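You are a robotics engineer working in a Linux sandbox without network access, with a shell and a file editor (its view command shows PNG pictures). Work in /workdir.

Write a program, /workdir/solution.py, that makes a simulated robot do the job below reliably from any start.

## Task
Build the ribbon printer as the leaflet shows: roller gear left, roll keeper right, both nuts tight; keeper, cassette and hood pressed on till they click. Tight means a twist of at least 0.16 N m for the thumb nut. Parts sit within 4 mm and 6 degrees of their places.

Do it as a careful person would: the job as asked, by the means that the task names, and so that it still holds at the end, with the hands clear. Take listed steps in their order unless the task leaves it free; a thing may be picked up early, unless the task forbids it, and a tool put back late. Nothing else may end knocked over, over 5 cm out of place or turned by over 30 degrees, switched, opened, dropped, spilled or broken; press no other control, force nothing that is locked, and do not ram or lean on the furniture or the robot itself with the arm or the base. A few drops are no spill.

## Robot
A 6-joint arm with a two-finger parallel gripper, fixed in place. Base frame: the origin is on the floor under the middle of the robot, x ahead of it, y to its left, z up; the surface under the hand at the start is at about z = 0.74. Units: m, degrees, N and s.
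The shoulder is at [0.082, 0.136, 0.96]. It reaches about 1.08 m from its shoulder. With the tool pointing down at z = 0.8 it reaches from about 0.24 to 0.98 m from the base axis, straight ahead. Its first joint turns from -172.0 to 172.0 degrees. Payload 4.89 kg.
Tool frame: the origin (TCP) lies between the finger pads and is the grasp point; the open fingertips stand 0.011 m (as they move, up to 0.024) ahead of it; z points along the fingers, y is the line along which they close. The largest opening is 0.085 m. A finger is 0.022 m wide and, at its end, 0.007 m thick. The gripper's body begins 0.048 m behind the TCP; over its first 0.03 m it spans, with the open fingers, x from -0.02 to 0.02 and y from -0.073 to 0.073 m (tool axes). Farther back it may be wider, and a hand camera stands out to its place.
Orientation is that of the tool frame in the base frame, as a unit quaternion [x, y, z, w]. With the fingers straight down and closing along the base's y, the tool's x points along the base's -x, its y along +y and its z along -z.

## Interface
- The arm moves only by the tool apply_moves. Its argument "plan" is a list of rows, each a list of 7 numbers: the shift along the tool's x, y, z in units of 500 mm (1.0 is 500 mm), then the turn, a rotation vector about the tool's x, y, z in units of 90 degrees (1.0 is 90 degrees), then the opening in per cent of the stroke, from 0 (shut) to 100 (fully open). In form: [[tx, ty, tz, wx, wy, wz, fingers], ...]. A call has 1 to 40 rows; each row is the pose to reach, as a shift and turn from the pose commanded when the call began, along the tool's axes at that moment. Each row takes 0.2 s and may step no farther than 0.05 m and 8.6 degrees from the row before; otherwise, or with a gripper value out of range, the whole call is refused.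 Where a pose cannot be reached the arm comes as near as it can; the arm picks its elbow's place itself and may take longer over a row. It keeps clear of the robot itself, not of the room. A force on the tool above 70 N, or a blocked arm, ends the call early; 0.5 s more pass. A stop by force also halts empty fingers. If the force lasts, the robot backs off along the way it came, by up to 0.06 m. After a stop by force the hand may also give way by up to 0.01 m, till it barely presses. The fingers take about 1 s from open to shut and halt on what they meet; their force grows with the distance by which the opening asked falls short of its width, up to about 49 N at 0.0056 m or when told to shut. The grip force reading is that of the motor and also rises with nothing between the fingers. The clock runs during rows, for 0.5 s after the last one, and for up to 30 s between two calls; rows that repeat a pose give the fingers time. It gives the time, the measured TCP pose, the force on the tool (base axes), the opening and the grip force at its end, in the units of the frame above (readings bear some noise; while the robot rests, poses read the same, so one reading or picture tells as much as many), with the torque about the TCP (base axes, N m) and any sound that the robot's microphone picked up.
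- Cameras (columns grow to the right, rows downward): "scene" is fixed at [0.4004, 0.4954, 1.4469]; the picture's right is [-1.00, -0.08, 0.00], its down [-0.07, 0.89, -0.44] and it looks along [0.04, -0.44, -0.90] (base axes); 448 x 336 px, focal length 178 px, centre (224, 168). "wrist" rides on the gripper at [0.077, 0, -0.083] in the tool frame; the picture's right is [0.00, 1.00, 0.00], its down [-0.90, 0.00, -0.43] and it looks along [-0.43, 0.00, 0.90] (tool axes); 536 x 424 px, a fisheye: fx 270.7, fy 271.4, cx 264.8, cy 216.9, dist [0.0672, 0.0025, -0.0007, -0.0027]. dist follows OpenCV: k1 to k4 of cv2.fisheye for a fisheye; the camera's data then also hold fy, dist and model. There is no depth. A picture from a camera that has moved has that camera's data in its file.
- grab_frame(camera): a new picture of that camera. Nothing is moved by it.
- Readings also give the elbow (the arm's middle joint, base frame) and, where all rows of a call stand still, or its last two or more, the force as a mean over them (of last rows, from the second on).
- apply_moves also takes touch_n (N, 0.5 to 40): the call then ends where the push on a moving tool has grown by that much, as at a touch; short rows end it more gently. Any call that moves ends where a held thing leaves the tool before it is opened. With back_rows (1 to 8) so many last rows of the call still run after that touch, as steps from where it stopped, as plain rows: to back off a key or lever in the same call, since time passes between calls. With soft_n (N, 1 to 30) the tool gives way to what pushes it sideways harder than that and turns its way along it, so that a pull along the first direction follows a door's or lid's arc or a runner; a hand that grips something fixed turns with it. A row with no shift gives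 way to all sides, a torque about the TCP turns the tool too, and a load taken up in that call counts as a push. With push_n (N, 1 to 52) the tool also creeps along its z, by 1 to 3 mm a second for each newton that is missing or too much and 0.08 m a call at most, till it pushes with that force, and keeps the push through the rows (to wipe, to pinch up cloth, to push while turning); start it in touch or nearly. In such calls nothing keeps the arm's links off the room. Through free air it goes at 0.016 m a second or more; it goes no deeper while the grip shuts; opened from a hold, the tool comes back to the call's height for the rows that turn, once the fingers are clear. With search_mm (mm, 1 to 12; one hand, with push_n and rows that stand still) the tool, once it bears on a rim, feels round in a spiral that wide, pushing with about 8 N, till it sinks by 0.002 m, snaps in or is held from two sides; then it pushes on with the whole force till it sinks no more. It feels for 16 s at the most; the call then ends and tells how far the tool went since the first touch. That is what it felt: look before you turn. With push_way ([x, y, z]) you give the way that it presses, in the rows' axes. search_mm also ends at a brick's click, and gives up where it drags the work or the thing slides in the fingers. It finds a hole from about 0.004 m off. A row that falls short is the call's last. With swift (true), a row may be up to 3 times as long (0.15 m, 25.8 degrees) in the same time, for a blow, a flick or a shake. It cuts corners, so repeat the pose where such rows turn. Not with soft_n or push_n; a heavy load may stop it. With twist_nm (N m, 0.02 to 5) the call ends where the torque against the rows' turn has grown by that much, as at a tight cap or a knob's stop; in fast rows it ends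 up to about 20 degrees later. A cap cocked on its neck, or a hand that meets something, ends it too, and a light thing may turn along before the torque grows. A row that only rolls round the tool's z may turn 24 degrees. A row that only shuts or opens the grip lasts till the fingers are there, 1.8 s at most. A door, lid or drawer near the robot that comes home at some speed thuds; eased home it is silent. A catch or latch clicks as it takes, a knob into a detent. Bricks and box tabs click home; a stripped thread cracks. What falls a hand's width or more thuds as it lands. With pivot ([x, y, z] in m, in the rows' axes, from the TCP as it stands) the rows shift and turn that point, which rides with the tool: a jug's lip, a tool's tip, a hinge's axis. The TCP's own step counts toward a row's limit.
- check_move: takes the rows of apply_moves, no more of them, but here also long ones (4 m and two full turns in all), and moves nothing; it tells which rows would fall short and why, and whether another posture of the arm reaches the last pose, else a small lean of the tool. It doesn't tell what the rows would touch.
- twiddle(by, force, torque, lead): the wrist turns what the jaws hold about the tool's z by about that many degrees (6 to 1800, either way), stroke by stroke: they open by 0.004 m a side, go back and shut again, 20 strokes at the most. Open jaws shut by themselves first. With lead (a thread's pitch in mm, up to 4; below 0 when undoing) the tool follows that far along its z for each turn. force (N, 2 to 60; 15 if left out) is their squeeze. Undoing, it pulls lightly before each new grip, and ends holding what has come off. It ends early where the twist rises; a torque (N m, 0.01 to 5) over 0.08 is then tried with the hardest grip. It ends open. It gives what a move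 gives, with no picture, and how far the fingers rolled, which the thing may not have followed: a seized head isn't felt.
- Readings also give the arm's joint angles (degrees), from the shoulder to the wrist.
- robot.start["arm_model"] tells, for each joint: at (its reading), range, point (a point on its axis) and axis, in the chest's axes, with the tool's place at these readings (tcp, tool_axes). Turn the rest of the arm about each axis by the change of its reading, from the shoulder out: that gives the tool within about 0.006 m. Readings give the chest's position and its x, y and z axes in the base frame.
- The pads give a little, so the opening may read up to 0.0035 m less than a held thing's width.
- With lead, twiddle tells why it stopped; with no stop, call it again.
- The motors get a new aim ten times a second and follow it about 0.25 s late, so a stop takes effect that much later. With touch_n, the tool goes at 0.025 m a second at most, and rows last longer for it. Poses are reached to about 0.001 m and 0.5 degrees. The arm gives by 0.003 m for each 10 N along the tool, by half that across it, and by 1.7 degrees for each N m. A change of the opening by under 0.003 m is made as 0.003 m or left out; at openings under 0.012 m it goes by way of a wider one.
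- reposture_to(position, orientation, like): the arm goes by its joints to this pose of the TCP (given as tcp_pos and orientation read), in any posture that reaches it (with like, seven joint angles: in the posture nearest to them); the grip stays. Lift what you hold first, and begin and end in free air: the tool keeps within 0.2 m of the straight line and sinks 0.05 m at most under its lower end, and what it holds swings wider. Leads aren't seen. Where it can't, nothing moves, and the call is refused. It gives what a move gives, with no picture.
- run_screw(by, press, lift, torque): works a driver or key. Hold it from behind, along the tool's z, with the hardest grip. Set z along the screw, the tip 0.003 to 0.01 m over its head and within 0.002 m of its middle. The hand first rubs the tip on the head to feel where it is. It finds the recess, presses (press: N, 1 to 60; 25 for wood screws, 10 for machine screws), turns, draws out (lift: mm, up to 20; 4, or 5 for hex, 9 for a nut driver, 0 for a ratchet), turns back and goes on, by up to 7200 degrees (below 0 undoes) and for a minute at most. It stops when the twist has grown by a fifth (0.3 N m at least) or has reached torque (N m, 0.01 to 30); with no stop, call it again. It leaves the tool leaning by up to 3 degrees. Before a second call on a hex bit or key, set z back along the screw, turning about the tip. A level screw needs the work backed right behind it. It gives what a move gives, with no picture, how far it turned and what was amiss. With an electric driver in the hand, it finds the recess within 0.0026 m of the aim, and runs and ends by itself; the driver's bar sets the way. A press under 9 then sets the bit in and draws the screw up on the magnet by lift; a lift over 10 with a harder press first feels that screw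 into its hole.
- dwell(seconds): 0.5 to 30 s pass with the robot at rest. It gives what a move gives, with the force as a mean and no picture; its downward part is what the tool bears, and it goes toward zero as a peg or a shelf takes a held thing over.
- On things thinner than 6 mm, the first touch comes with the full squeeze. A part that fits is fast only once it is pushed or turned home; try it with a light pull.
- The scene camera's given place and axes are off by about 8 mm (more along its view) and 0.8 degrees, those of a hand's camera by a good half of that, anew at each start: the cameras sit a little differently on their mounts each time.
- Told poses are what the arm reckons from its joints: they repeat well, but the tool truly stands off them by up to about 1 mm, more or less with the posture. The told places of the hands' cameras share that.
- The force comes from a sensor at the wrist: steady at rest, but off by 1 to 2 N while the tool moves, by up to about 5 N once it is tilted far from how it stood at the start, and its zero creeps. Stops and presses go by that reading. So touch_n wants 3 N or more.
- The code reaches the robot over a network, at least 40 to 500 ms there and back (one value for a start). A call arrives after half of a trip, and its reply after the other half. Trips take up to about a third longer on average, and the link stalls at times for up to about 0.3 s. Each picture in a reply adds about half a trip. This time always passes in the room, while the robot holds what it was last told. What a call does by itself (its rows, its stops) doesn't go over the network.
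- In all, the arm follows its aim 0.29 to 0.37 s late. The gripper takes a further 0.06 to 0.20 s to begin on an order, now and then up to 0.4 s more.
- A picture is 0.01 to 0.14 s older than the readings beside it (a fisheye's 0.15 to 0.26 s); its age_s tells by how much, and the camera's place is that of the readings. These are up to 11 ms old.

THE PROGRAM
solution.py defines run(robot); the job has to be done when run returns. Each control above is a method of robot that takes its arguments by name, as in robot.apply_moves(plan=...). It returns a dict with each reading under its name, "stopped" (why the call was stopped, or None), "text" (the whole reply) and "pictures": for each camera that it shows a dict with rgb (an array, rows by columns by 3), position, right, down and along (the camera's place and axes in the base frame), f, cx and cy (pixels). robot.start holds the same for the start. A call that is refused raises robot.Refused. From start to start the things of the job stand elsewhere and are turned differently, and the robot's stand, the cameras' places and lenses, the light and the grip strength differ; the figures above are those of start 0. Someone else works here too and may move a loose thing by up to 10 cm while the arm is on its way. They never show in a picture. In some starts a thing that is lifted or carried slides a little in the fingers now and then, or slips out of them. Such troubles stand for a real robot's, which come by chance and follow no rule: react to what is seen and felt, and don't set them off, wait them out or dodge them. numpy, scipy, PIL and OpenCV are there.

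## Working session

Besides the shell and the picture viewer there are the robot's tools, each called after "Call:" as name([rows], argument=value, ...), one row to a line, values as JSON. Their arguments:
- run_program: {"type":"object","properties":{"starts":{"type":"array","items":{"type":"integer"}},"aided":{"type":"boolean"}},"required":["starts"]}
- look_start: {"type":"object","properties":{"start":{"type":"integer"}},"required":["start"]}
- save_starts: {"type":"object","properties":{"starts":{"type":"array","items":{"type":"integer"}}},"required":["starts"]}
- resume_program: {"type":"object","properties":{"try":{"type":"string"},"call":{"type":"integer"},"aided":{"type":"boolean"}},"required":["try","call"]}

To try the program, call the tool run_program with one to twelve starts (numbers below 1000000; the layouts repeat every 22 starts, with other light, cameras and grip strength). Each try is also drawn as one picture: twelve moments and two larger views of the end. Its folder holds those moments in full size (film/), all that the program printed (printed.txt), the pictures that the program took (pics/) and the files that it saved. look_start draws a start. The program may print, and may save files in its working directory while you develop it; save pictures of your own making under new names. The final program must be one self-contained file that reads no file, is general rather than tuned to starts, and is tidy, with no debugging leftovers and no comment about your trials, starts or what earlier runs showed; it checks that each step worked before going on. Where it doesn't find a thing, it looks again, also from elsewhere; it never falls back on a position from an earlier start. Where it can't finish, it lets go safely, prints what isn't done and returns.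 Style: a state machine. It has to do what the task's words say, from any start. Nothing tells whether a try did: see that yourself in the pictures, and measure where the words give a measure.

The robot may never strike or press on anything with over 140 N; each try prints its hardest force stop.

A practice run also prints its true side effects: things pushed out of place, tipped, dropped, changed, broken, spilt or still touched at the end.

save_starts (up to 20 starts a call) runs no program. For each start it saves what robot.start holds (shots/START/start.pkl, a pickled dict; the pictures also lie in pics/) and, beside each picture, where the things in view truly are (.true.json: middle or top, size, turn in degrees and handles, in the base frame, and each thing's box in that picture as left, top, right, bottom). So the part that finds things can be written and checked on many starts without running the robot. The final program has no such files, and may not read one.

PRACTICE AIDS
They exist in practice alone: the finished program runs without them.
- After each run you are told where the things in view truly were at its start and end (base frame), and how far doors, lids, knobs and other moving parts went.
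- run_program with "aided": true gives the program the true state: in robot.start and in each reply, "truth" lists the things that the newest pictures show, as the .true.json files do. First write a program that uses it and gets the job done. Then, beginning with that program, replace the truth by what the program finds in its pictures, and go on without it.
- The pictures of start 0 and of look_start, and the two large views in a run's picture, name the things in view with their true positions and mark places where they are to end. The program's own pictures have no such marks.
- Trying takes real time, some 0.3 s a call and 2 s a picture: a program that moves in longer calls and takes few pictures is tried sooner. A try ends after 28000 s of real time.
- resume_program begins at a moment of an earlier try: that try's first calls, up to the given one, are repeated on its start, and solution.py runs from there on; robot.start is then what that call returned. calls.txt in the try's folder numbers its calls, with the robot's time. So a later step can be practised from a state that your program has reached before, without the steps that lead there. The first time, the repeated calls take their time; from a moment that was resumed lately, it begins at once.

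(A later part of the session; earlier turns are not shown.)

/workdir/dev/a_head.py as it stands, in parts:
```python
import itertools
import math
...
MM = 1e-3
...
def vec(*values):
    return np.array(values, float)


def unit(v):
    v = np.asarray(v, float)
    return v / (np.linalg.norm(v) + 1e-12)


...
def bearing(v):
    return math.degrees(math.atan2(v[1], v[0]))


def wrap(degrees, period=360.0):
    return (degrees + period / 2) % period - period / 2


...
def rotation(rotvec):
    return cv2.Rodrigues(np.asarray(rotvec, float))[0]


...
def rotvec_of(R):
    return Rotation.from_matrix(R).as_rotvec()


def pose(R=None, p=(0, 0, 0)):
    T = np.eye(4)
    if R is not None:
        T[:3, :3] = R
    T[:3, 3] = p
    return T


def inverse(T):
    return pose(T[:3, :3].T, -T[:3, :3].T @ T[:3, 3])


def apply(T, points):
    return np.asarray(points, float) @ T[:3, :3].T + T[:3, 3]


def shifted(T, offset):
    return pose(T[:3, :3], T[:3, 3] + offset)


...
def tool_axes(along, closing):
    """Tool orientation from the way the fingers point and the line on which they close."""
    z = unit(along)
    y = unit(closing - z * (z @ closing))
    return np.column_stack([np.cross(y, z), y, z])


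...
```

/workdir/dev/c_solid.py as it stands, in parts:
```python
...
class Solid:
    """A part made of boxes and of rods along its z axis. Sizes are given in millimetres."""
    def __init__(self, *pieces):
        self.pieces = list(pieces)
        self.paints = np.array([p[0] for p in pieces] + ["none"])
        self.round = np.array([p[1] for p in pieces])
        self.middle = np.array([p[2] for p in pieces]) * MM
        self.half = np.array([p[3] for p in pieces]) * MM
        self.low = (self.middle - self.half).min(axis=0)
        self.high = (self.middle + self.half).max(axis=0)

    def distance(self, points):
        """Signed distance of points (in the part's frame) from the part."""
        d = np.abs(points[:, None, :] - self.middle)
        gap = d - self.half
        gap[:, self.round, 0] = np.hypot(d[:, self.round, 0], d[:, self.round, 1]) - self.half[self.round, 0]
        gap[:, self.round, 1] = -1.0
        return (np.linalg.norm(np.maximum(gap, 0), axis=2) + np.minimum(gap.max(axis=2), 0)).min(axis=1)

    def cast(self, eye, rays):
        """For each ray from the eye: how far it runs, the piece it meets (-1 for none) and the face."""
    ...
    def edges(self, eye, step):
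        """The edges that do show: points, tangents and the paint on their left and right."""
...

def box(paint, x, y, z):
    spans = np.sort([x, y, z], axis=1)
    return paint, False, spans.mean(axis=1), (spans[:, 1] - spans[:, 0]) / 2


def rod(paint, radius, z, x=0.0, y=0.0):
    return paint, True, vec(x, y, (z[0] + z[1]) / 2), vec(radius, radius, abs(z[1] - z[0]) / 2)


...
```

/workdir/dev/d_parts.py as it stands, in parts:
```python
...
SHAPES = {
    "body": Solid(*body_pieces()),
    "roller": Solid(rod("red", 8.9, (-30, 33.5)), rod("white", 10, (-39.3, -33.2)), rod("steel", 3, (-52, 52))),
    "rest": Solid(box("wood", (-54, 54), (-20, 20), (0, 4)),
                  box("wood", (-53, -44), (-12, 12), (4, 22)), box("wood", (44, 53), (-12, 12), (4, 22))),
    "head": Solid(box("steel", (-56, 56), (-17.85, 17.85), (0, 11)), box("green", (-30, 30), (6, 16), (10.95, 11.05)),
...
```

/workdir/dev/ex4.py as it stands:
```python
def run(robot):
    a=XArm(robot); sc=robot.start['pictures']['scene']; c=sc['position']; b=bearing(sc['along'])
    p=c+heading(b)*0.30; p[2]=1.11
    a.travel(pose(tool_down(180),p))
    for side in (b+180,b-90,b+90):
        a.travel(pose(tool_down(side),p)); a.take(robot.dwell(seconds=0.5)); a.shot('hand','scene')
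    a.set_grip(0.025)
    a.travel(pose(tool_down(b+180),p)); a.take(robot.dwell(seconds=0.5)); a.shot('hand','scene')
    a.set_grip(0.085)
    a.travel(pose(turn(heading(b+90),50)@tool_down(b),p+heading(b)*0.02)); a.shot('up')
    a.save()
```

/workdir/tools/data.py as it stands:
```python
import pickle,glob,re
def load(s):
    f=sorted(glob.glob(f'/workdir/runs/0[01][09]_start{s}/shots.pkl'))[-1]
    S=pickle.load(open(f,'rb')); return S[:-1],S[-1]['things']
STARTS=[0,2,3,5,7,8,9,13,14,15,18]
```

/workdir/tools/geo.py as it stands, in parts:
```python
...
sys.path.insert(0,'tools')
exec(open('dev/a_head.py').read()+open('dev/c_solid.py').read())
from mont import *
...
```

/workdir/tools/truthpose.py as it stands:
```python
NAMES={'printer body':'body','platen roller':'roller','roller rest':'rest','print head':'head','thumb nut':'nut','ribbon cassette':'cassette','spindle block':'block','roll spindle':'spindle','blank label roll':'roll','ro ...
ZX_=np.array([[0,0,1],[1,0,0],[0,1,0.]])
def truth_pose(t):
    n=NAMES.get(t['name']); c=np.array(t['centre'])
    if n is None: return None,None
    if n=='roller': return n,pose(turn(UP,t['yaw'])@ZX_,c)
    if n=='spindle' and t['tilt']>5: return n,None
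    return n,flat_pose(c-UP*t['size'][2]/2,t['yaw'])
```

View /workdir/out/a.png

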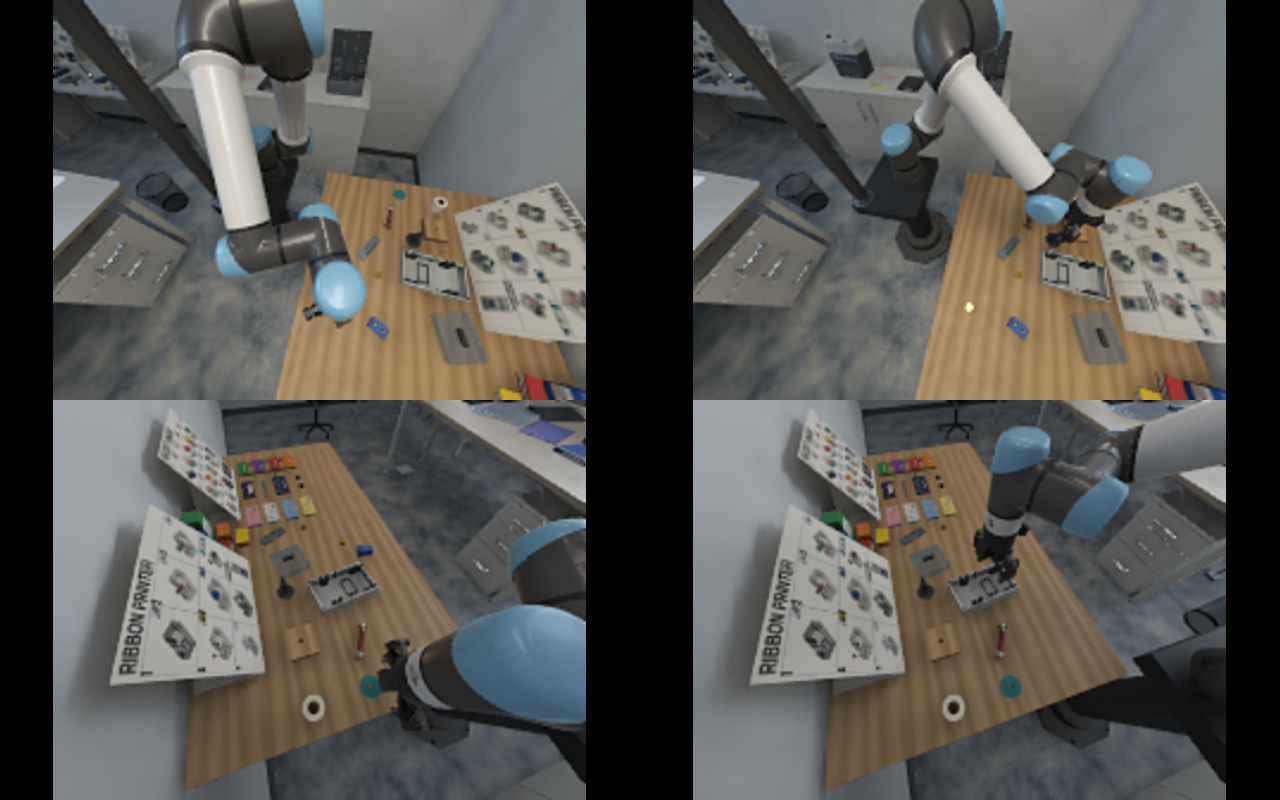

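```bash
cd /workdir && python - <<'E'
s=open('dev/c_solid.py').read()
s=s.replace('''        self.high = (self.middle + self.half).max(axis=0)
''','''        self.high = (self.middle + self.half).max(axis=0)
        self.centre = (self.low + self.high) / 2
        self.corners = np.array(list(itertools.product(*zip(self.low, self.high))))
        self.radius = np.linalg.norm(self.high - self.centre)
''')
s=s.replace('''

def box(paint''','''
    def probes(self, eye, count=28):
        """Points spread over the part as seen from the eye and over a fringe round it, with their paints."""
        ahead = unit(self.centre - eye)
        longest = np.eye(3)[np.argsort(self.high - self.low)[::-1]]
        across = next(unit(np.cross(ahead, axis)) for axis in longest if abs(axis @ ahead) < 0.8)
        axes = np.array([across, np.cross(ahead, across)])
        sight = self.corners - eye
        flat = sight @ axes.T / np.maximum(sight @ ahead, 0.02)[:, None]
        middle, half = (flat.max(axis=0) + flat.min(axis=0)) / 2, np.ptp(flat, axis=0) / 2
        step = 2 * math.sqrt(half.prod()) / count
        grid = np.stack(np.meshgrid(*[np.arange(-h - 3 * step, h + 3 * step, step) for h in half]), axis=-1)
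        rays = ahead + (middle + grid.reshape(-1, 2)) @ axes
        length, piece, _ = self.cast(eye, rays)
        gap, nearest = ndimage.distance_transform_edt((piece < 0).reshape(grid.shape[:2]), return_indices=True)
        length = length.reshape(gap.shape)[tuple(nearest)].ravel()
        keep = (gap.ravel() < 3.1) & np.isfinite(length)
        return eye + rays[keep] * length[keep, None], self.paints[piece[keep]]

    def skin(self, step):
        """Points spread over the faces of all pieces."""
        points = []
        for is_round, middle, half in zip(self.round, self.middle, self.half):
            spans = [np.linspace(-1, 1, 2 + int(2 * h / step)) for h in half]
            grid = np.array(list(itertools.product(*spans)))
            grid = grid[np.abs(grid).max(axis=1) > 0.999]
            if is_round:
                reach = np.abs(grid[:, :2]).max(axis=1) / np.maximum(np.hypot(grid[:, 0], grid[:, 1]), 1e-9)
                grid[:, :2] *= reach[:, None]
            points.append(middle + grid * half)
        points = np.vstack(points)
        return points[self.distance(points) > -1 * MM]


def box(paint''')
open('dev/c_solid.py','w').write(s)
E
cat >> dev/d_parts.py <<'E'


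def fingertip(opening):
    """How far the fingertips stand ahead of the TCP at this opening."""
    return float(np.interp(opening / MM, (0, 12, 25, 40, 60, 85), (24.1, 24.4, 24.2, 22.7, 18.9, 11.2))) * MM


@functools.lru_cache(maxsize=None)
def hand_shape(opening_mm):
    """The gripper with its camera, in the tool frame."""
    h, t = opening_mm / 2, fingertip(opening_mm * MM) / MM
    pieces = [box("hand", (-20, 20), (-30, 30), (-100, -48)), rod("hand", 37.5, (-205, -95)),
              box("hand", (-55, -35), (-15, 15), (-122, -80)), box("camera", (68, 100), (-13, 13), (-112, -82))]
    for s in (-1, 1):
        pieces += [box("pad", (-11, 11), (s * h, s * (h + 7.5)), (t - 37.5, t)),
                   box("hand", (-8, 8), (s * (h + 7), s * (h + 13)), (t - 38, t - 8)),
                   box("hand", (-14, 14), (s * h, s * (h + 30)), (t - 55, t - 38)),
                   box("hand", (-20, 20), (s * h, s * min(73, h + 45)), (t - 75, t - 50)),
                   box("hand", (-20, 20), (s * 20, s * 68), (-95, t - 70))]
    return Solid(*pieces)
E
sed -i 's/^import itertools$/import functools\nimport itertools/' dev/a_head.py
cat > dev/e_view.py <<'E'


# ---------------------------------------------------------------- pictures

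# Logarithms of brightness, red/green and blue/green, each against the table's wood: middle and spread.
PAINTS = {
    "wood": ((-0.15, 0.01, -0.01), (0.6, 0.06, 0.08)),
    "shell": ((0.0, -0.185, 0.27), (0.45, 0.07, 0.08)),
    "steel": ((0.15, -0.21, 0.32), (0.55, 0.07, 0.08)),
    "dark": ((-1.1, -0.23, 0.33), (0.42, 0.1, 0.11)),
    "glass": ((-0.07, -0.16, 0.24), (0.3, 0.07, 0.08)),
    "white": ((0.4, -0.18, 0.24), (0.38, 0.07, 0.08)),
    "red": ((-0.57, 0.5, 0.15), (0.6, 0.2, 0.12)),
    "blue": ((-0.55, -0.5, 0.76), (0.7, 0.25, 0.18)),
    "teal": ((-0.45, -1.1, 0.31), (0.7, 0.45, 0.11)),
    "green": ((-0.4, -0.6, 0.03), (0.6, 0.24, 0.14)),
    "brass": ((-0.25, 0.08, -0.8), (0.8, 0.13, 0.36)),
    "hole": ((-1.9, 0.0, -0.05), (0.9, 0.8, 0.6)),
}
PICTURE_SIZE = (424, 536)


class Lens:
    """The hand camera: its fisheye, and its true seat on the tool against the told one."""

    def __init__(self, picture, tool):
        self.focal = vec(picture["f"], picture["fy"])
        self.centre = vec(picture["cx"], picture["cy"])
        self.bend = np.r_[np.array(picture["dist"])[::-1], 1.0]
        self.told_seat = inverse(tool) @ self.told(picture)
        self.fix = np.eye(4)
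        self.doubt = 8 * MM
        self.masks = {}

    @staticmethod
    def told(picture):
        axes = np.column_stack([picture["right"], picture["down"], picture["along"]])
        return pose(Rotation.from_matrix(axes).as_matrix(), picture["position"])

    @property
    def seat(self):
        return self.told_seat @ self.fix

    def correct(self, fix):
        self.fix, self.doubt, self.masks = fix, 1.5 * MM, {}

    def project(self, points):
        radius = np.hypot(points[..., 0], points[..., 1]) + 1e-12
        angle = np.minimum(np.arctan2(radius, points[..., 2]), 1.3)
        return self.centre + self.focal * points[..., :2] * (angle * np.polyval(self.bend, angle ** 2) / radius)[..., None]

    def rays(self, pixels):
        flat = (pixels - self.centre) / self.focal
        radius = np.linalg.norm(flat, axis=-1, keepdims=True) + 1e-12
        angle = radius
        for _ in range(6):
            angle = radius / np.polyval(self.bend, angle ** 2)
        return np.concatenate([np.sin(angle) * flat / radius, np.cos(angle)], axis=-1)

    def clear_pixels(self, opening):
        """The pixels that show neither the hand nor the rim of the picture."""
        key = 2 * round(opening / MM / 2)
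        if key not in self.masks:
            rows, columns = np.mgrid[2:PICTURE_SIZE[0]:4, 2:PICTURE_SIZE[1]:4]
            rays = self.rays(np.column_stack([columns.ravel(), rows.ravel()]))
            hand = Solid(*[p for p in hand_shape(key).pieces if p[0] != "camera"])
            clear = (hand.cast(self.seat[:3, 3], rays @ self.seat[:3, :3].T)[1] < 0) & (rays[:, 2] > 0.46)
            clear = cv2.resize(clear.reshape(rows.shape).astype(np.uint8), PICTURE_SIZE[::-1],
                               interpolation=cv2.INTER_NEAREST)
            size = 1 + 2 * round(self.doubt / 0.12 * self.focal[0])
            self.masks[key] = cv2.erode(clear, np.ones((size, size), np.uint8), borderValue=0) > 0
        return self.masks[key]


class View:
    """One picture of the hand camera."""

    def __init__(self, lens, picture, opening):
        self.lens, self.opening = lens, opening
        self.told = lens.told(picture)
        self.tool = self.told @ inverse(lens.told_seat)
        self.rgb = cv2.GaussianBlur(np.asarray(picture["rgb"], np.float32), (0, 0), 0.6)
        logs = np.log(cv2.GaussianBlur(self.rgb, (0, 0), 0.6) + 4)
        tones = np.dstack([logs.mean(axis=2), logs[..., 0] - logs[..., 1], logs[..., 2] - logs[..., 1]])
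        woody = (np.abs(tones[..., 1] - 0.25) < 0.22) & (np.abs(tones[..., 2] + 0.35) < 0.25) & (tones[..., 0] > 3.4)
        self.tones = tones - (np.median(tones[woody], axis=0) if woody.sum() > 2000 else np.float32([4.7, 0.18, -0.3]))
        self.maps = {}

    @property
    def camera(self):
        return self.told @ self.lens.fix

    @property
    def eye(self):
        return self.camera[:3, 3]

    def project(self, points):
        return self.lens.project(apply(inverse(self.camera), points))

    def shows(self, pixels):
        index = np.clip(np.rint(pixels), 0, np.array(PICTURE_SIZE[::-1]) - 1).astype(int)
        return self.lens.clear_pixels(self.opening)[index[..., 1], index[..., 0]]

    def likeness(self, paint):
        """From 0 to 1 for each pixel: how much it looks like this paint."""
        if paint not in self.maps:
            middle, spread = np.float32(PAINTS[paint])
            self.maps[paint] = 1 / (1 + (((self.tones - middle) / spread) ** 2).sum(axis=2) ** 2 / 4)
        return self.maps[paint]

    def sample(self, paint, pixels):
        return pick(self.likeness(paint), pixels)


def pick(image, pixels, order=cv2.INTER_LINEAR):
    """The image's values at a table of pixel places."""
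    return cv2.remap(image, np.ascontiguousarray(pixels, np.float32), None, order, borderMode=cv2.BORDER_REPLICATE)


def unhidden(view, points, blockers):
    """Which points no other thing hides; the blockers are pairs of shape and pose."""
    free = np.ones(len(points), bool)
    for shape, T in blockers:
        into = inverse(T)
        eye = apply(into, view.eye)
        sight = apply(into, points) - eye
        depth = np.linalg.norm(sight, axis=1)
        near = np.linalg.norm(np.cross(sight, shape.centre - eye), axis=1) < (shape.radius + 2 * MM) * depth
        if near.any():
            free[near] &= (1 - shape.cast(eye, sight[near])[0]) * depth[near] < 1.5 * MM
    return free


def resemblance(view, shape, T, shifts=np.zeros((1, 3)), blockers=(), on_wood=True):
    """How well the picture shows the part's paints at this pose, and how much of it is in view, for each shift."""
    points, paints = shape.probes(apply(inverse(T), view.eye))
    points = apply(T, points)
    free = unhidden(view, points, blockers)
    pixels = view.project(points[free] + shifts[:, None, :])
    shown = view.shows(pixels)
    names, counts = np.unique(paints[paints != "none"], return_counts=True)
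    total, weights = np.zeros(len(shifts)), np.zeros(len(shifts))
    for paint, weight in [*zip(names, counts ** 0.35 / (counts ** 0.35).sum()), ("none", 0.6)]:
        group = paints[free] == paint
        if not group.any():
            continue
        if paint != "none":
            like = view.sample(paint, pixels[:, group])
        else:
            like = 1 - view.sample(names[counts.argmax()], pixels[:, group])
            if on_wood:
                wood = view.sample("wood", pixels[:, group])
                like = wood if names[counts.argmax()] == "wood" else (like + wood) / 2
        total += weight * (like * shown[:, group] + 0.5 * ~shown[:, group]).mean(axis=1)
        weights += weight
    return total / np.maximum(weights, 1e-9), shown.sum(axis=1) / len(points)


class EdgeMatch:
    """A part's edges at a guessed pose, each paired with the likeliest edge in the picture."""

    def __init__(self, view, shape, T, reach, blockers=()):
        self.view = view
        eye = apply(inverse(T), view.eye)
        step = np.clip(4 * np.linalg.norm(eye - shape.centre) / view.lens.focal[0], 1 * MM, shape.radius / 8)
        points, tangents, left, right = shape.edges(eye, max(step, shape.radius / 45))
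        world, tangents = apply(T, points), tangents @ T[:3, :3].T
        across = np.cross(world - view.eye, tangents)
        across *= 0.01 * MM / np.linalg.norm(across, axis=1, keepdims=True)
        pixels = view.project(world)
        along = view.project(world + tangents * 0.01 * MM) - pixels
        along /= np.linalg.norm(along, axis=1, keepdims=True) + 1e-12
        normals = along[:, ::-1] * (-1, 1)
        normals *= np.sign((normals * (view.project(world + across) - pixels)).sum(axis=1))[:, None]
        keep = view.shows(pixels) & unhidden(view, world + across * 100, blockers) \
            & unhidden(view, world - across * 100, blockers)
        self.share = keep.sum() / max(len(keep), 1)
        self.points, self.normals, self.targets = points[keep], normals[keep], pixels[keep]
        self.telling = (left != right)[keep]
        self.weights = np.zeros(len(self.points))
        if keep.any():
            self._snap(along[keep], left[keep], right[keep], reach)

    def _snap(self, along, left, right, reach):
        offsets = np.arange(-reach - 3, reach + 3.01, 0.5)
        line = self.targets[:, None] + self.normals[:, None] * offsets[:, None]
        colours = sum(pick(self.view.rgb, line + k * along[:, None], cv2.INTER_CUBIC) for k in (-1, 0, 1)) / 3
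        change = colours[:, 2:] - colours[:, :-2]
        grey = change.mean(axis=2, keepdims=True)
        strength = np.sqrt(grey[..., 0] ** 2 + 2 * ((change - grey) ** 2).sum(axis=2))[:, 3:-3]
        agree = np.ones(strength.shape)
        for paint in set(left) | set(right):
            if paint == "none":
                continue
            like = self.view.sample(paint, line)
            for side, other, here, there in ((left, right, like[:, 8:], like[:, :-8]),
                                             (right, left, like[:, :-8], like[:, 8:])):
                mine = side == paint
                agree[mine] *= 0.15 + 0.85 * here[mine]
                lone = mine & (other == "none") & (paint != "wood")
                agree[lone] *= 1 - 0.5 * there[lone]
        offsets = offsets[4:-4]
        peak = (strength[:, 1:-1] > strength[:, :-2]) & (strength[:, 1:-1] >= strength[:, 2:])
        merit = (strength ** 0.8 * agree * np.exp(-0.5 * (offsets / (0.7 * reach)) ** 2))[:, 1:-1] * peak
        i, j = np.arange(len(merit)), merit.argmax(axis=1) + 1
        before, best, after = strength[i, j - 1], strength[i, j], strength[i, j + 1]
        finer = np.clip(0.5 * (before - after) / (before - 2 * best + after - 1e-9), -0.5, 0.5)
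        self.targets = self.targets + self.normals * (offsets[j] + 0.5 * finer)[:, None]
        self.weights = np.clip((best - 2) / 8, 0, 1) * np.clip(3 * agree[i, j], 0, 1) * peak.any(axis=1)

    def misses(self, T, camera=None):
        """Pixels between each edge and its partner, with the part at this pose."""
        into = inverse(self.view.camera if camera is None else camera)
        return ((self.view.lens.project(apply(into @ T, self.points)) - self.targets) * self.normals).sum(axis=1)

    def support(self, T):
        """The share of the part's clear edges that the picture bears out."""
        if not self.telling.any():
            return 0.0
        return float((self.weights * (np.abs(self.misses(T)) < 1.2))[self.telling].mean())


def descend(misses, weights, x, scale, rounds=4):
    """Robust least squares for x, which is counted in units of its expected spread."""
    for _ in range(rounds):
        r = misses(x)
        J = np.column_stack([(misses(x + 1e-3 * e) - r) / 1e-3 for e in np.eye(len(x))])
        w = weights / (1 + (r / scale) ** 2)
        w = w / (1 + w.sum() / 60) / 0.6 ** 2
        x = x - np.linalg.solve(J.T @ (J * w[:, None]) + np.eye(len(x)), J.T @ (w * r) + x)
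    return x


def nudged(T, change, axes, pivot):
    """The pose shifted by change[:3] (m) and turned by change[3:] (degrees), in these axes and about the pivot."""
    R = rotation(axes @ np.radians(change[3:]))
    return pose(R, pivot - R @ pivot + axes @ change[:3]) @ T


def refine(views, shape, T, spread, axes=np.eye(3), pivot=None, reaches=(6, 4, 2.5, 2), blockers=()):
    """The pose that fits the part's edges in these pictures, and the share of edges that bear it out.

    The spread tells how far off the guess may be: millimetres along the axes, then degrees about them."""
    spread = np.array(spread, float) * (MM, MM, MM, 1, 1, 1)
    free = np.eye(6)[:, spread > 0] * spread[:, None]
    pivot = apply(T, shape.centre) if pivot is None else pivot

    def at(x):
        return nudged(T, free @ x, axes, pivot)

    x, matches = np.zeros(free.shape[1]), []
    for reach in reaches:
        matches = [EdgeMatch(view, shape, at(x), reach, blockers) for view in views]
        weights = np.concatenate([m.weights for m in matches])
        if weights.sum() < 4:
            return at(x), 0.0
        x = descend(lambda y: np.concatenate([m.misses(at(y)) for m in matches]), weights, x, reach / 4)
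    counts = [m.telling.sum() + 1e-9 for m in matches]
    return at(x), float(np.average([m.support(at(x)) for m in matches], weights=counts))


def calibrate(lens, views, shape, T):
    """Finds the camera's true seat from pictures of one standing part, and gives that part's pose."""
    fix, pivot = lens.fix, T[:3, 3]

    def at(x):
        slack = 0.25 * MM * x[9:].reshape(-1, 3)
        part = nudged(T, vec(8 * MM * x[6], 8 * MM * x[7], 0, 0, 0, 3 * x[8]), np.eye(3), pivot)
        return fix @ pose(rotation(np.radians(0.6 * x[3:6])), 6 * MM * x[:3]), part, slack

    def misses(x):
        seat, part, slack = at(x)
        return np.concatenate([m.misses(shifted(part, s), m.view.told @ seat) for m, s in zip(matches, slack)])

    x = np.zeros(9 + 3 * len(views))
    own = [refine([view], shape, T, (10, 10, 8, 1, 1, 3), reaches=(14, 9, 6, 4, 2.5))[0] for view in views]
    matches = [EdgeMatch(view, shape, part, 2) for view, part in zip(views, own)]
    weights = np.concatenate([m.weights for m in matches])
    for scale in (30, 3, 1, 0.5):
        x = descend(lambda y: 4 * misses(y), weights, x, 4 * scale, rounds=3)
    lens.correct(at(x)[0])
    return at(x)[1]
E
cat > tools/vis.py <<'E'
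import sys,time,pickle; sys.path.insert(0,'/workdir/tools')
import glob as _g
exec(''.join(open(f).read() for f in sorted(_g.glob('/workdir/dev/[a-f]_*.py')))+open('/workdir/tools/truthpose.py').read())
from data import *; from mont import *
def setup(s):
    S,th=load(s); st=pickle.load(open(f'/workdir/shots/{s}/start.pkl','rb'))
    lens=Lens(st['pictures']['wrist'],pose(Rotation.from_quat(st['orientation']).as_matrix(),st['tcp_pos']))
    return S,th,lens,[View(lens,x['pic'],x['w']) for x in S]
def draw(v,items,k=2,mask=False,crop=None):
    im=np.clip(255*(np.maximum(v.rgb,0)/255.)**0.8,0,255).astype(np.uint8)[...,::-1].copy()
    if mask: im[~v.lens.clear_pixels(v.opening),0]=160
    im=cv2.resize(im,None,fx=k,fy=k,interpolation=cv2.INTER_CUBIC)
    for sh,T,*c in items:
        eye=apply(inverse(T),v.eye); P=sh.edges(eye,max(1*MM,min(sh.radius/8,np.linalg.norm(eye)/70)))[0]
        for u in (v.project(apply(T,P))+0.5)*k-0.5: cv2.circle(im,(int(u[0]*16),int(u[1]*16)),10,c[0] if c else (0,0,255),-1,cv2.LINE_AA,4)
    if crop: im=im[crop[2]*k:crop[3]*k,crop[0]*k:crop[1]*k]
    return im
E
cat > /tmp/a.py <<'E'
exec(open('tools/vis.py').read())
ims=[]
for s in STARTS:
    S,th,lens,V=setup(s); T=[truth_pose(t)[1] for t in th if t['name']=='printer body'][0]
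    vs=[v for v,x in zip(V,S) if x['name']=='printer body']; t0=time.time()
    B=calibrate(lens,vs,SHAPES['body'],shifted(T,vec(.004,-.003,0))); t0=time.time()-t0
    own=[refine([v],SHAPES['body'],B,(3,3,3,0,0,1)) for v in vs]
    print(s,'seat',(lens.seat[:3,3]*1000).round(2),np.degrees(rotvec_of(lens.fix[:3,:3])).round(2),'d',((B-T)[:3,3]*1000).round(1),round(wrap(bearing(B[:3,0])-bearing(T[:3,0])),2),'%.1fs'%t0,*[(((o-B)[:3,3]*1000).round(2).tolist(),round(q,2)) for o,q in own])
    if s in (8,14): ims+=[draw(v,[(SHAPES['body'],B)],mask=True) for v in vs[:2]]
    pickle.dump(lens.fix,open(f'out/fix{s}.pkl','wb'))
cv2.imwrite('out/a.png',grid(ims,2))
E
python /tmp/a.py
```

```text
0 seat [ 75.62   0.43 -75.55] [-0.2   0.11  0.1 ] d [-1.7 -0.8  0. ] 0.26 0.7s ([-0.13, 0.02, -0.07], 0.9) ([0.03, -0.06, 0.17], 0.88) ([0.02, 0.09, -0.17], 0.93)
2 seat [ 71.08  -0.29 -74.31] [-0.34  0.15  0.05] d [ 2.  -0.4  0. ] -0.64 0.7s ([0.0, -0.07, 0.06], 0.91) ([0.02, 0.03, 0.15], 0.92) ([-0.03, 0.02, -0.29], 0.91)
3 seat [ 75.25  -1.24 -85.71] [ 0.01 -0.28 -0.12] d [ 1.2 -0.7  0. ] -0.47 0.6s ([0.03, -0.04, -0.19], 0.94) ([-0.0, 0.04, 0.08], 0.93) ([-0.04, -0.0, 0.0], 0.93)
5 seat [ 76.1    1.31 -86.24] [-0.35  0.07  0.03] d [ 0.8 -0.6  0. ] 0.24 0.7s ([-0.09, -0.05, -0.01], 0.9) ([0.06, -0.01, 0.07], 0.93) ([0.01, 0.09, -0.09], 0.92)
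7 seat [ 79.46  -0.59 -85.1 ] [-0.22  0.26  0.11] d [-1.  1.  0.] -1.07 0.6s ([0.03, -0.03, 0.09], 0.9) ([-0.02, 0.01, 0.14], 0.89) ([-0.04, -0.02, -0.25], 0.92)
8 seat [ 76.73   1.01 -83.53] [-0.28 -0.1  -0.06] d [-1.6 -0.9  0. ] 0.07 0.6s ([0.01, -0.06, 0.13], 0.92) ([0.01, 0.03, -0.07], 0.91) ([-0.02, 0.02, -0.06], 0.85)
9 seat [ 76.7   -2.36 -76.42] [0.5  0.18 0.16] d [-0.6  1.   0. ] 0.34 0.6s ([0.05, -0.02, -0.17], 0.92) ([-0.0, 0.05, 0.14], 0.89) ([-0.05, -0.02, 0.0], 0.93)
13 seat [ 67.83  -0.34 -76.52] [ 0.25 -0.03 -0.02] d [ 1.2 -1.1  0. ] -0.51 0.6s ([-0.12, -0.11, 0.3], 0.91) ([0.12, -0.02, 0.0], 0.87) ([0.02, 0.1, -0.24], 0.92)
14 seat [ 74.15   2.04 -86.4 ] [0.38 0.35 0.16] d [ 0.5 -0.2  0. ] 0.32 0.6s ([-0.08, 0.05, 0.03], 0.9) ([0.01, -0.03, 0.04], 0.86) ([0.06, 0.03, -0.08], 0.9)
15 seat [ 76.94  -0.33 -85.38] [0.17 0.44 0.19] d [ 0.6 -0.9  0. ] 0.57 0.6s ([0.08, -0.13, -0.1], 0.9) ([0.0, 0.09, 0.07], 0.92) ([-0.09, 0.0, 0.01], 0.91)
18 seat [ 74.15  -0.34 -85.93] [ 0.52 -0.1  -0.01] d [1.2 1.5 0. ] -0.6 0.6s ([0.06, 0.01, 0.01], 0.89) ([-0.05, 0.01, -0.14], 0.9) ([-0.03, -0.04, 0.09], 0.88)
```

View /workdir/out/a.png

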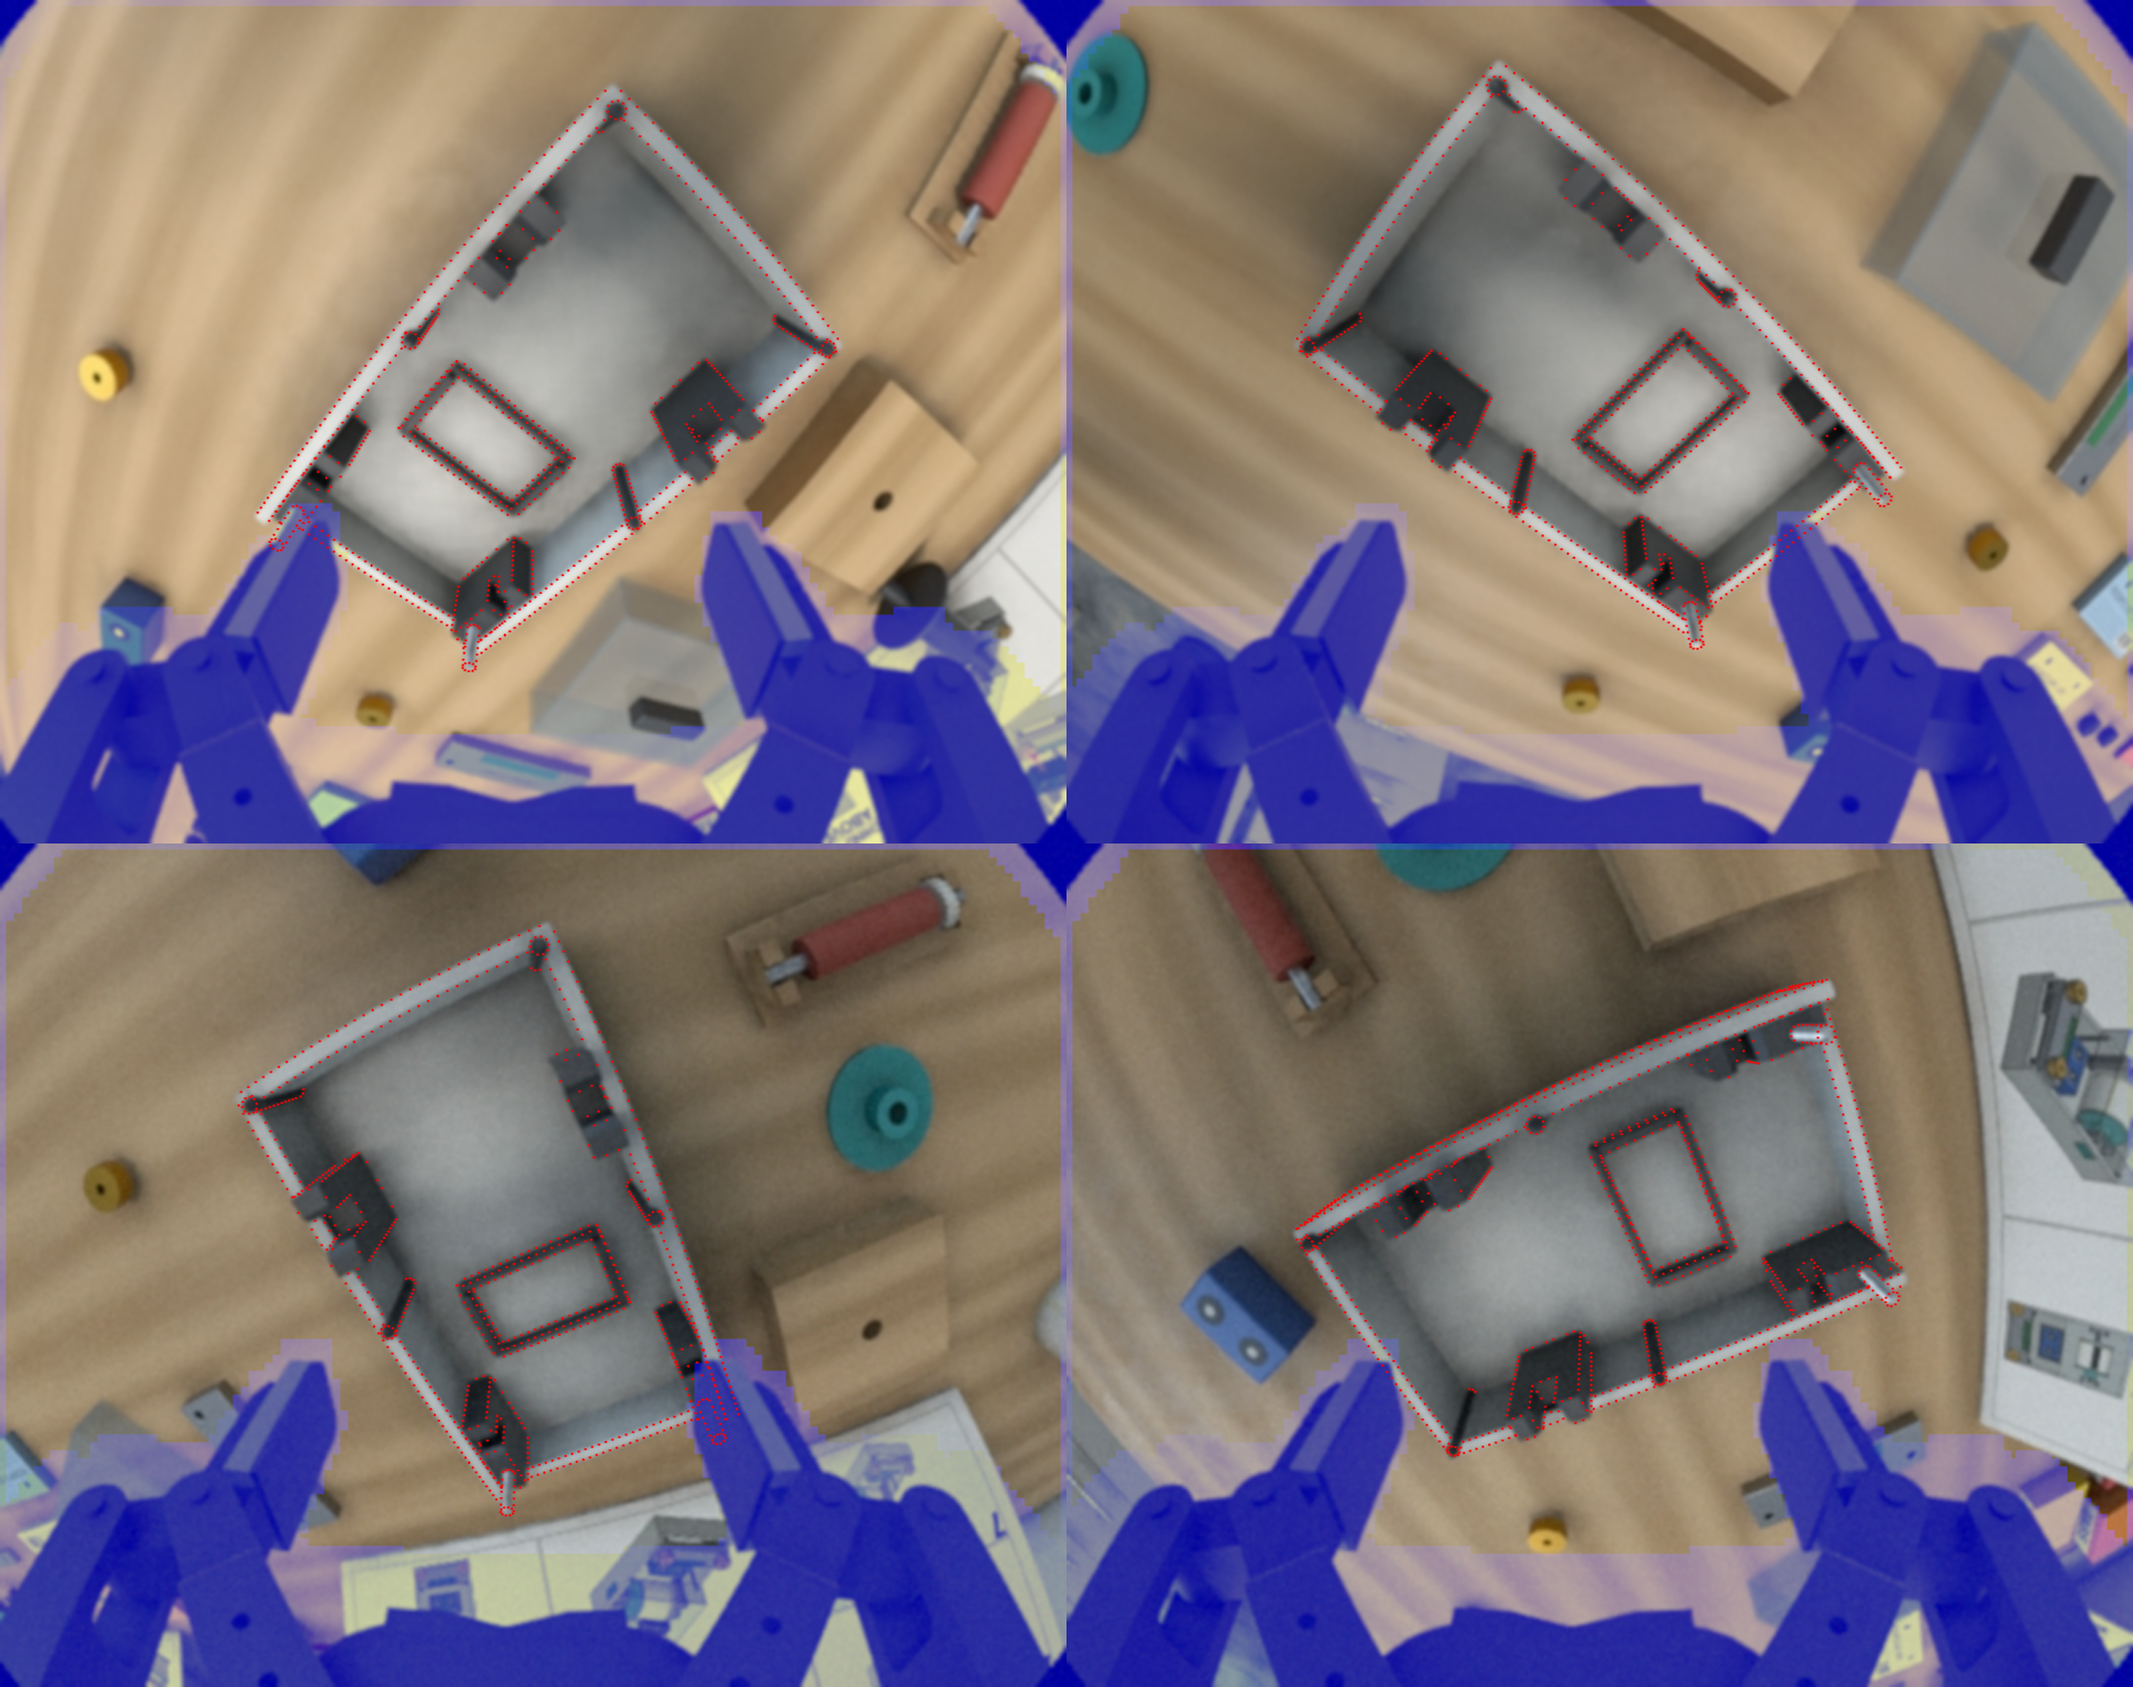

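```bash
cd /workdir && cat > /tmp/a.py <<'E'
exec(open('tools/vis.py').read())
ims=[]
for s in STARTS:
    S,th,lens,V=setup(s); lens.correct(pickle.load(open(f'out/fix{s}.pkl','rb'))); v=V[5]; h=v.opening/MM/2
    pads=Solid(*[box('pad',(-11,11),(q*h,q*(h+7.5)),(11.2-37.5,11.2)) for q in(-1,1)])
    print(s,v.opening,(lens.told_seat[:3,3]*1000).round(2))
    ims.append(lab(np.hstack([draw(v,[(pads,v.tool)],k=4,crop=c) for c in((100,180,250,335),(350,430,250,335))]),s))
cv2.imwrite('out/a.png',grid(ims,3))
E
python /tmp/a.py
```

```text
0 0.0852 [ 77.8   0.1 -82.9]
2 0.0852 [ 75.83  -0.39 -82.95]
3 0.0853 [ 7.593e+01 -7.000e-02 -8.305e+01]
5 0.0851 [ 75.9    0.15 -82.7 ]
7 0.0852 [ 77.87   1.4  -82.94]
8 0.0853 [ 78.    -1.16 -82.9 ]
9 0.0853 [ 76.9   0.9 -83. ]
13 0.0853 [ 76.03  -0.8  -83.25]
14 0.0852 [ 76.1  -0.8 -82.8]
15 0.0852 [ 75.87  -0.6  -83.15]
18 0.0851 [ 75.8    1.05 -83.  ]
```

View /workdir/out/a.png

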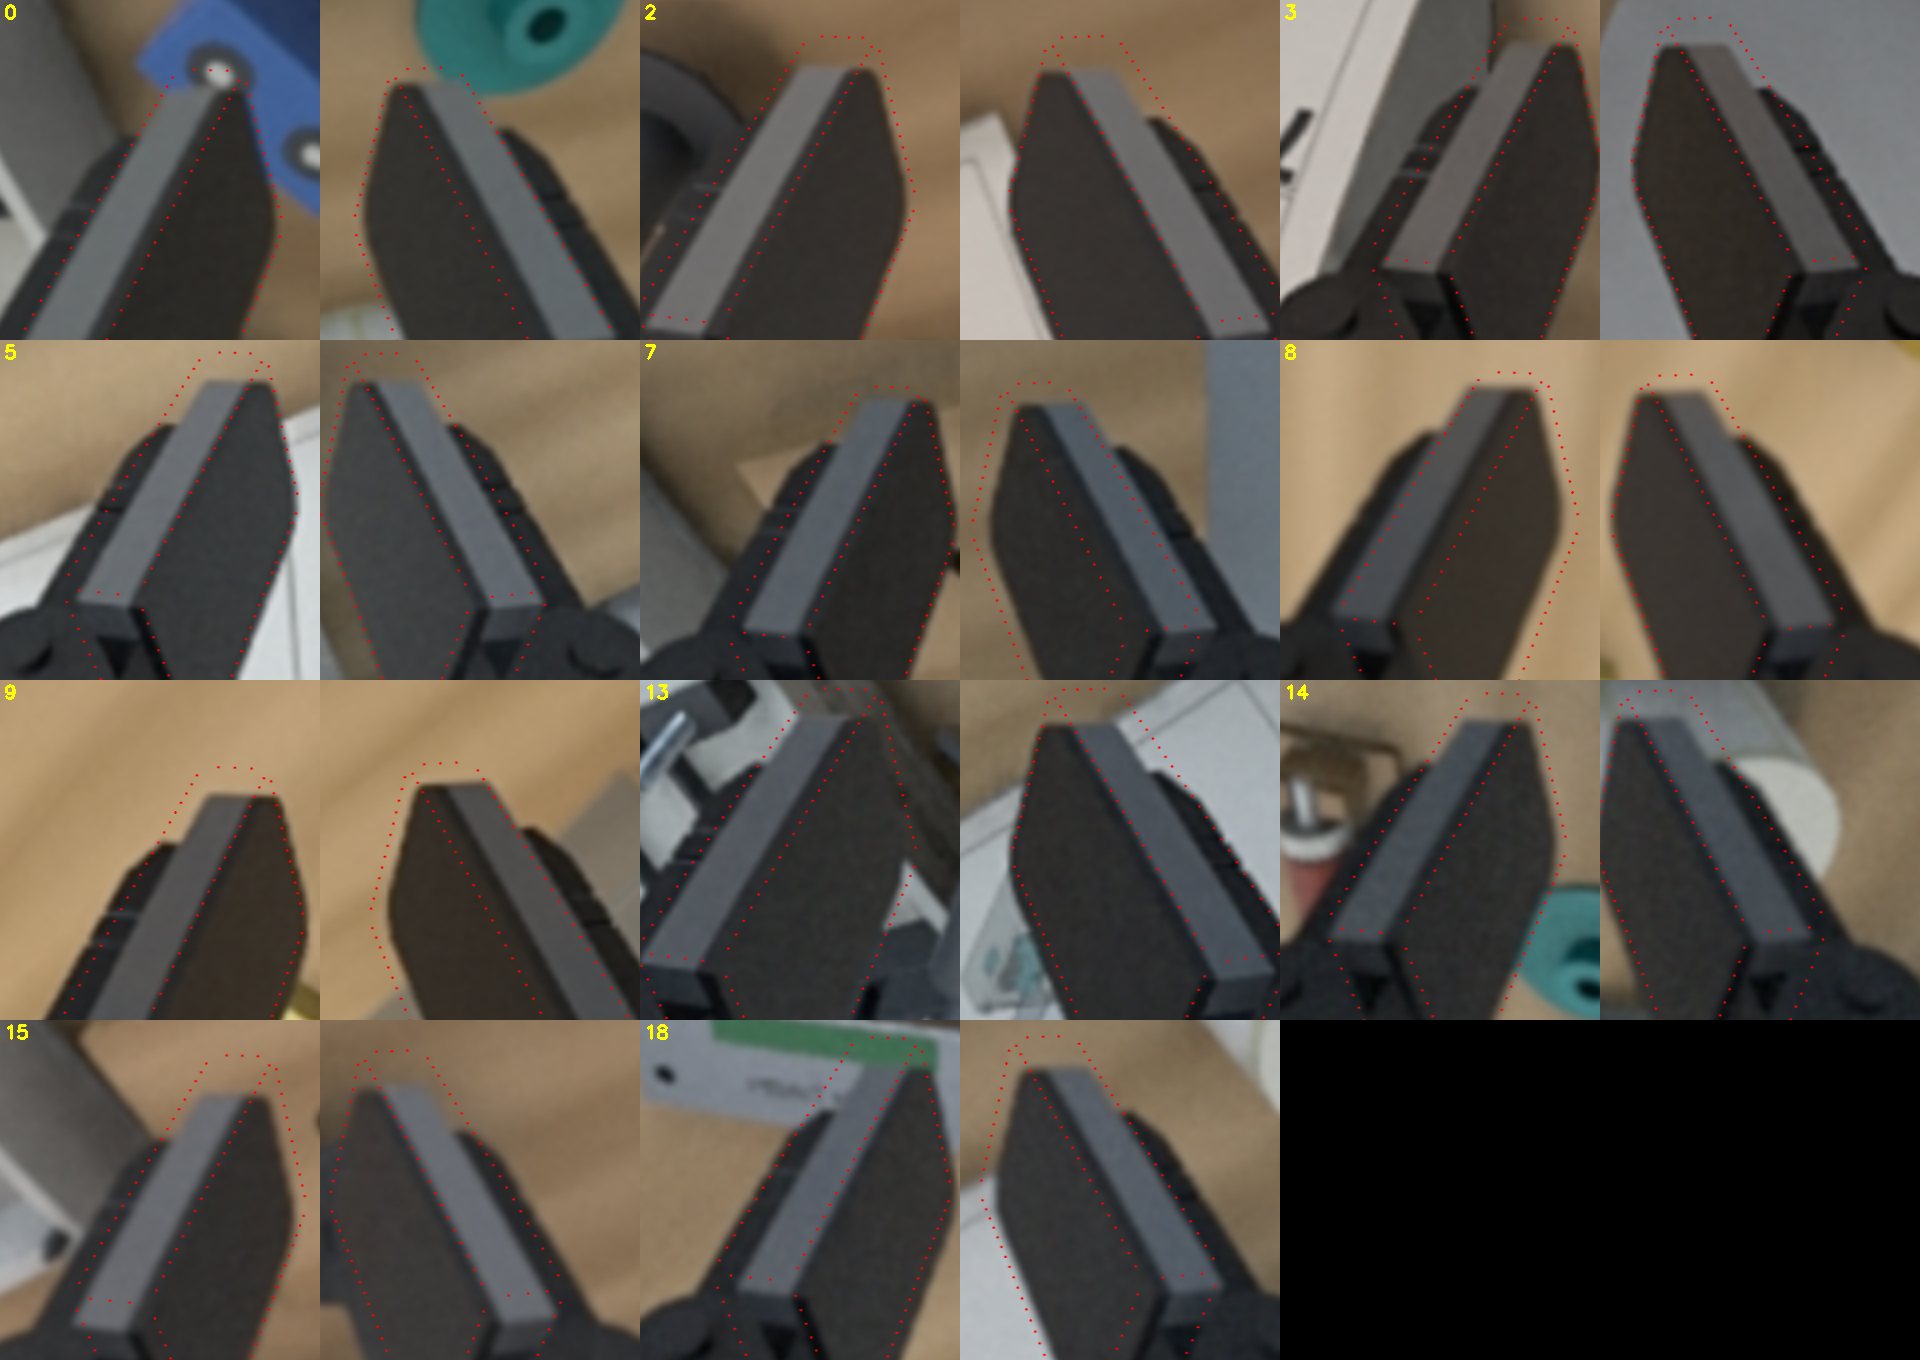

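```bash
cd /workdir && cat > /tmp/a.py <<'E'
exec(open('tools/vis.py').read())
np.set_printoptions(suppress=True,linewidth=200)
ims=[]
for s in STARTS:
    S,th,lens,V=setup(s)
    D=np.array([(inverse(x['T'])@Lens.told(x['pic'])) for x in S])
    seat=pose(Rotation.from_matrix(D[:,:3,:3]).mean().as_matrix(),D[:,:3,3].mean(0))
    print(s,(D[:,:3,3].mean(0)*1000).round(2),(D[:,:3,3].std(0)*1000).round(2),np.degrees(rotvec_of(seat[:3,:3])).round(2),np.degrees(rotvec_of(lens.told_seat[:3,:3])).round(2),end=' ')
    lens.told_seat=seat; lens.correct(pickle.load(open(f'out/fix{s}.pkl','rb'))); V=[View(lens,x['pic'],x['w']) for x in S]; v=V[5]; h=v.opening/MM/2
    print((lens.seat[:3,3]*1000).round(2))
    pads=Solid(*[box('pad',(-11,11),(q*h,q*(h+7.5)),(11.2-37.5,11.2)) for q in(-1,1)])
    ims.append(lab(np.hstack([draw(v,[(pads,v.tool)],k=4,crop=c) for c in((100,180,250,335),(350,430,250,335))]),s))
cv2.imwrite('out/a.png',grid(ims,3))
E
python /tmp/a.py
```

```text
0 [ 77.79   0.13 -83.  ] [0.37 0.56 0.14] [-19.96 -19.99  88.44] [-19.92 -20.04  88.44] [ 75.6    0.46 -75.65]
2 [ 76.58  -0.77 -82.98] [0.43 0.45 0.09] [-19.95 -20.02  88.38] [-19.92 -20.05  88.35] [ 71.83  -0.67 -74.34]
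3 [ 76.15   0.19 -82.96] [0.34 0.46 0.16] [-19.94 -19.98  88.5 ] [-19.9  -19.91  88.54] [ 75.46  -0.98 -85.63]
5 [ 76.04   0.18 -83.08] [0.42 0.53 0.18] [-19.98 -19.97  88.37] [-20.03 -19.98  88.32] [ 76.24   1.34 -86.62]
7 [ 76.7    0.99 -83.  ] [0.68 0.52 0.13] [-19.97 -20.03  88.47] [-20.04 -20.09  88.5 ] [ 78.29  -1.   -85.16]
8 [ 77.96  -0.02 -82.92] [0.42 0.66 0.22] [-19.91 -19.98  88.39] [-19.91 -20.    88.34] [ 76.69   2.14 -83.56]
9 [ 77.45   0.72 -82.94] [0.41 0.47 0.13] [-20.   -19.95  88.35] [-20.01 -19.93  88.36] [ 77.25  -2.54 -76.36]
13 [ 77.02  -0.97 -82.95] [0.67 0.42 0.21] [-20.   -20.02  88.37] [-19.98 -19.96  88.38] [ 68.81  -0.52 -76.22]
14 [ 76.2    0.4  -82.99] [0.4  0.49 0.15] [-19.97 -20.04  88.51] [-19.95 -19.98  88.48] [ 74.26   3.23 -86.59]
15 [ 76.4   -1.   -82.99] [0.57 0.56 0.12] [-19.96 -19.98  88.48] [-19.99 -20.03  88.47] [ 77.48  -0.73 -85.22]
18 [ 75.85   0.38 -82.92] [0.56 0.63 0.2 ] [-20.04 -20.    88.5 ] [-19.99 -19.92  88.46] [ 74.2   -1.01 -85.85]
```

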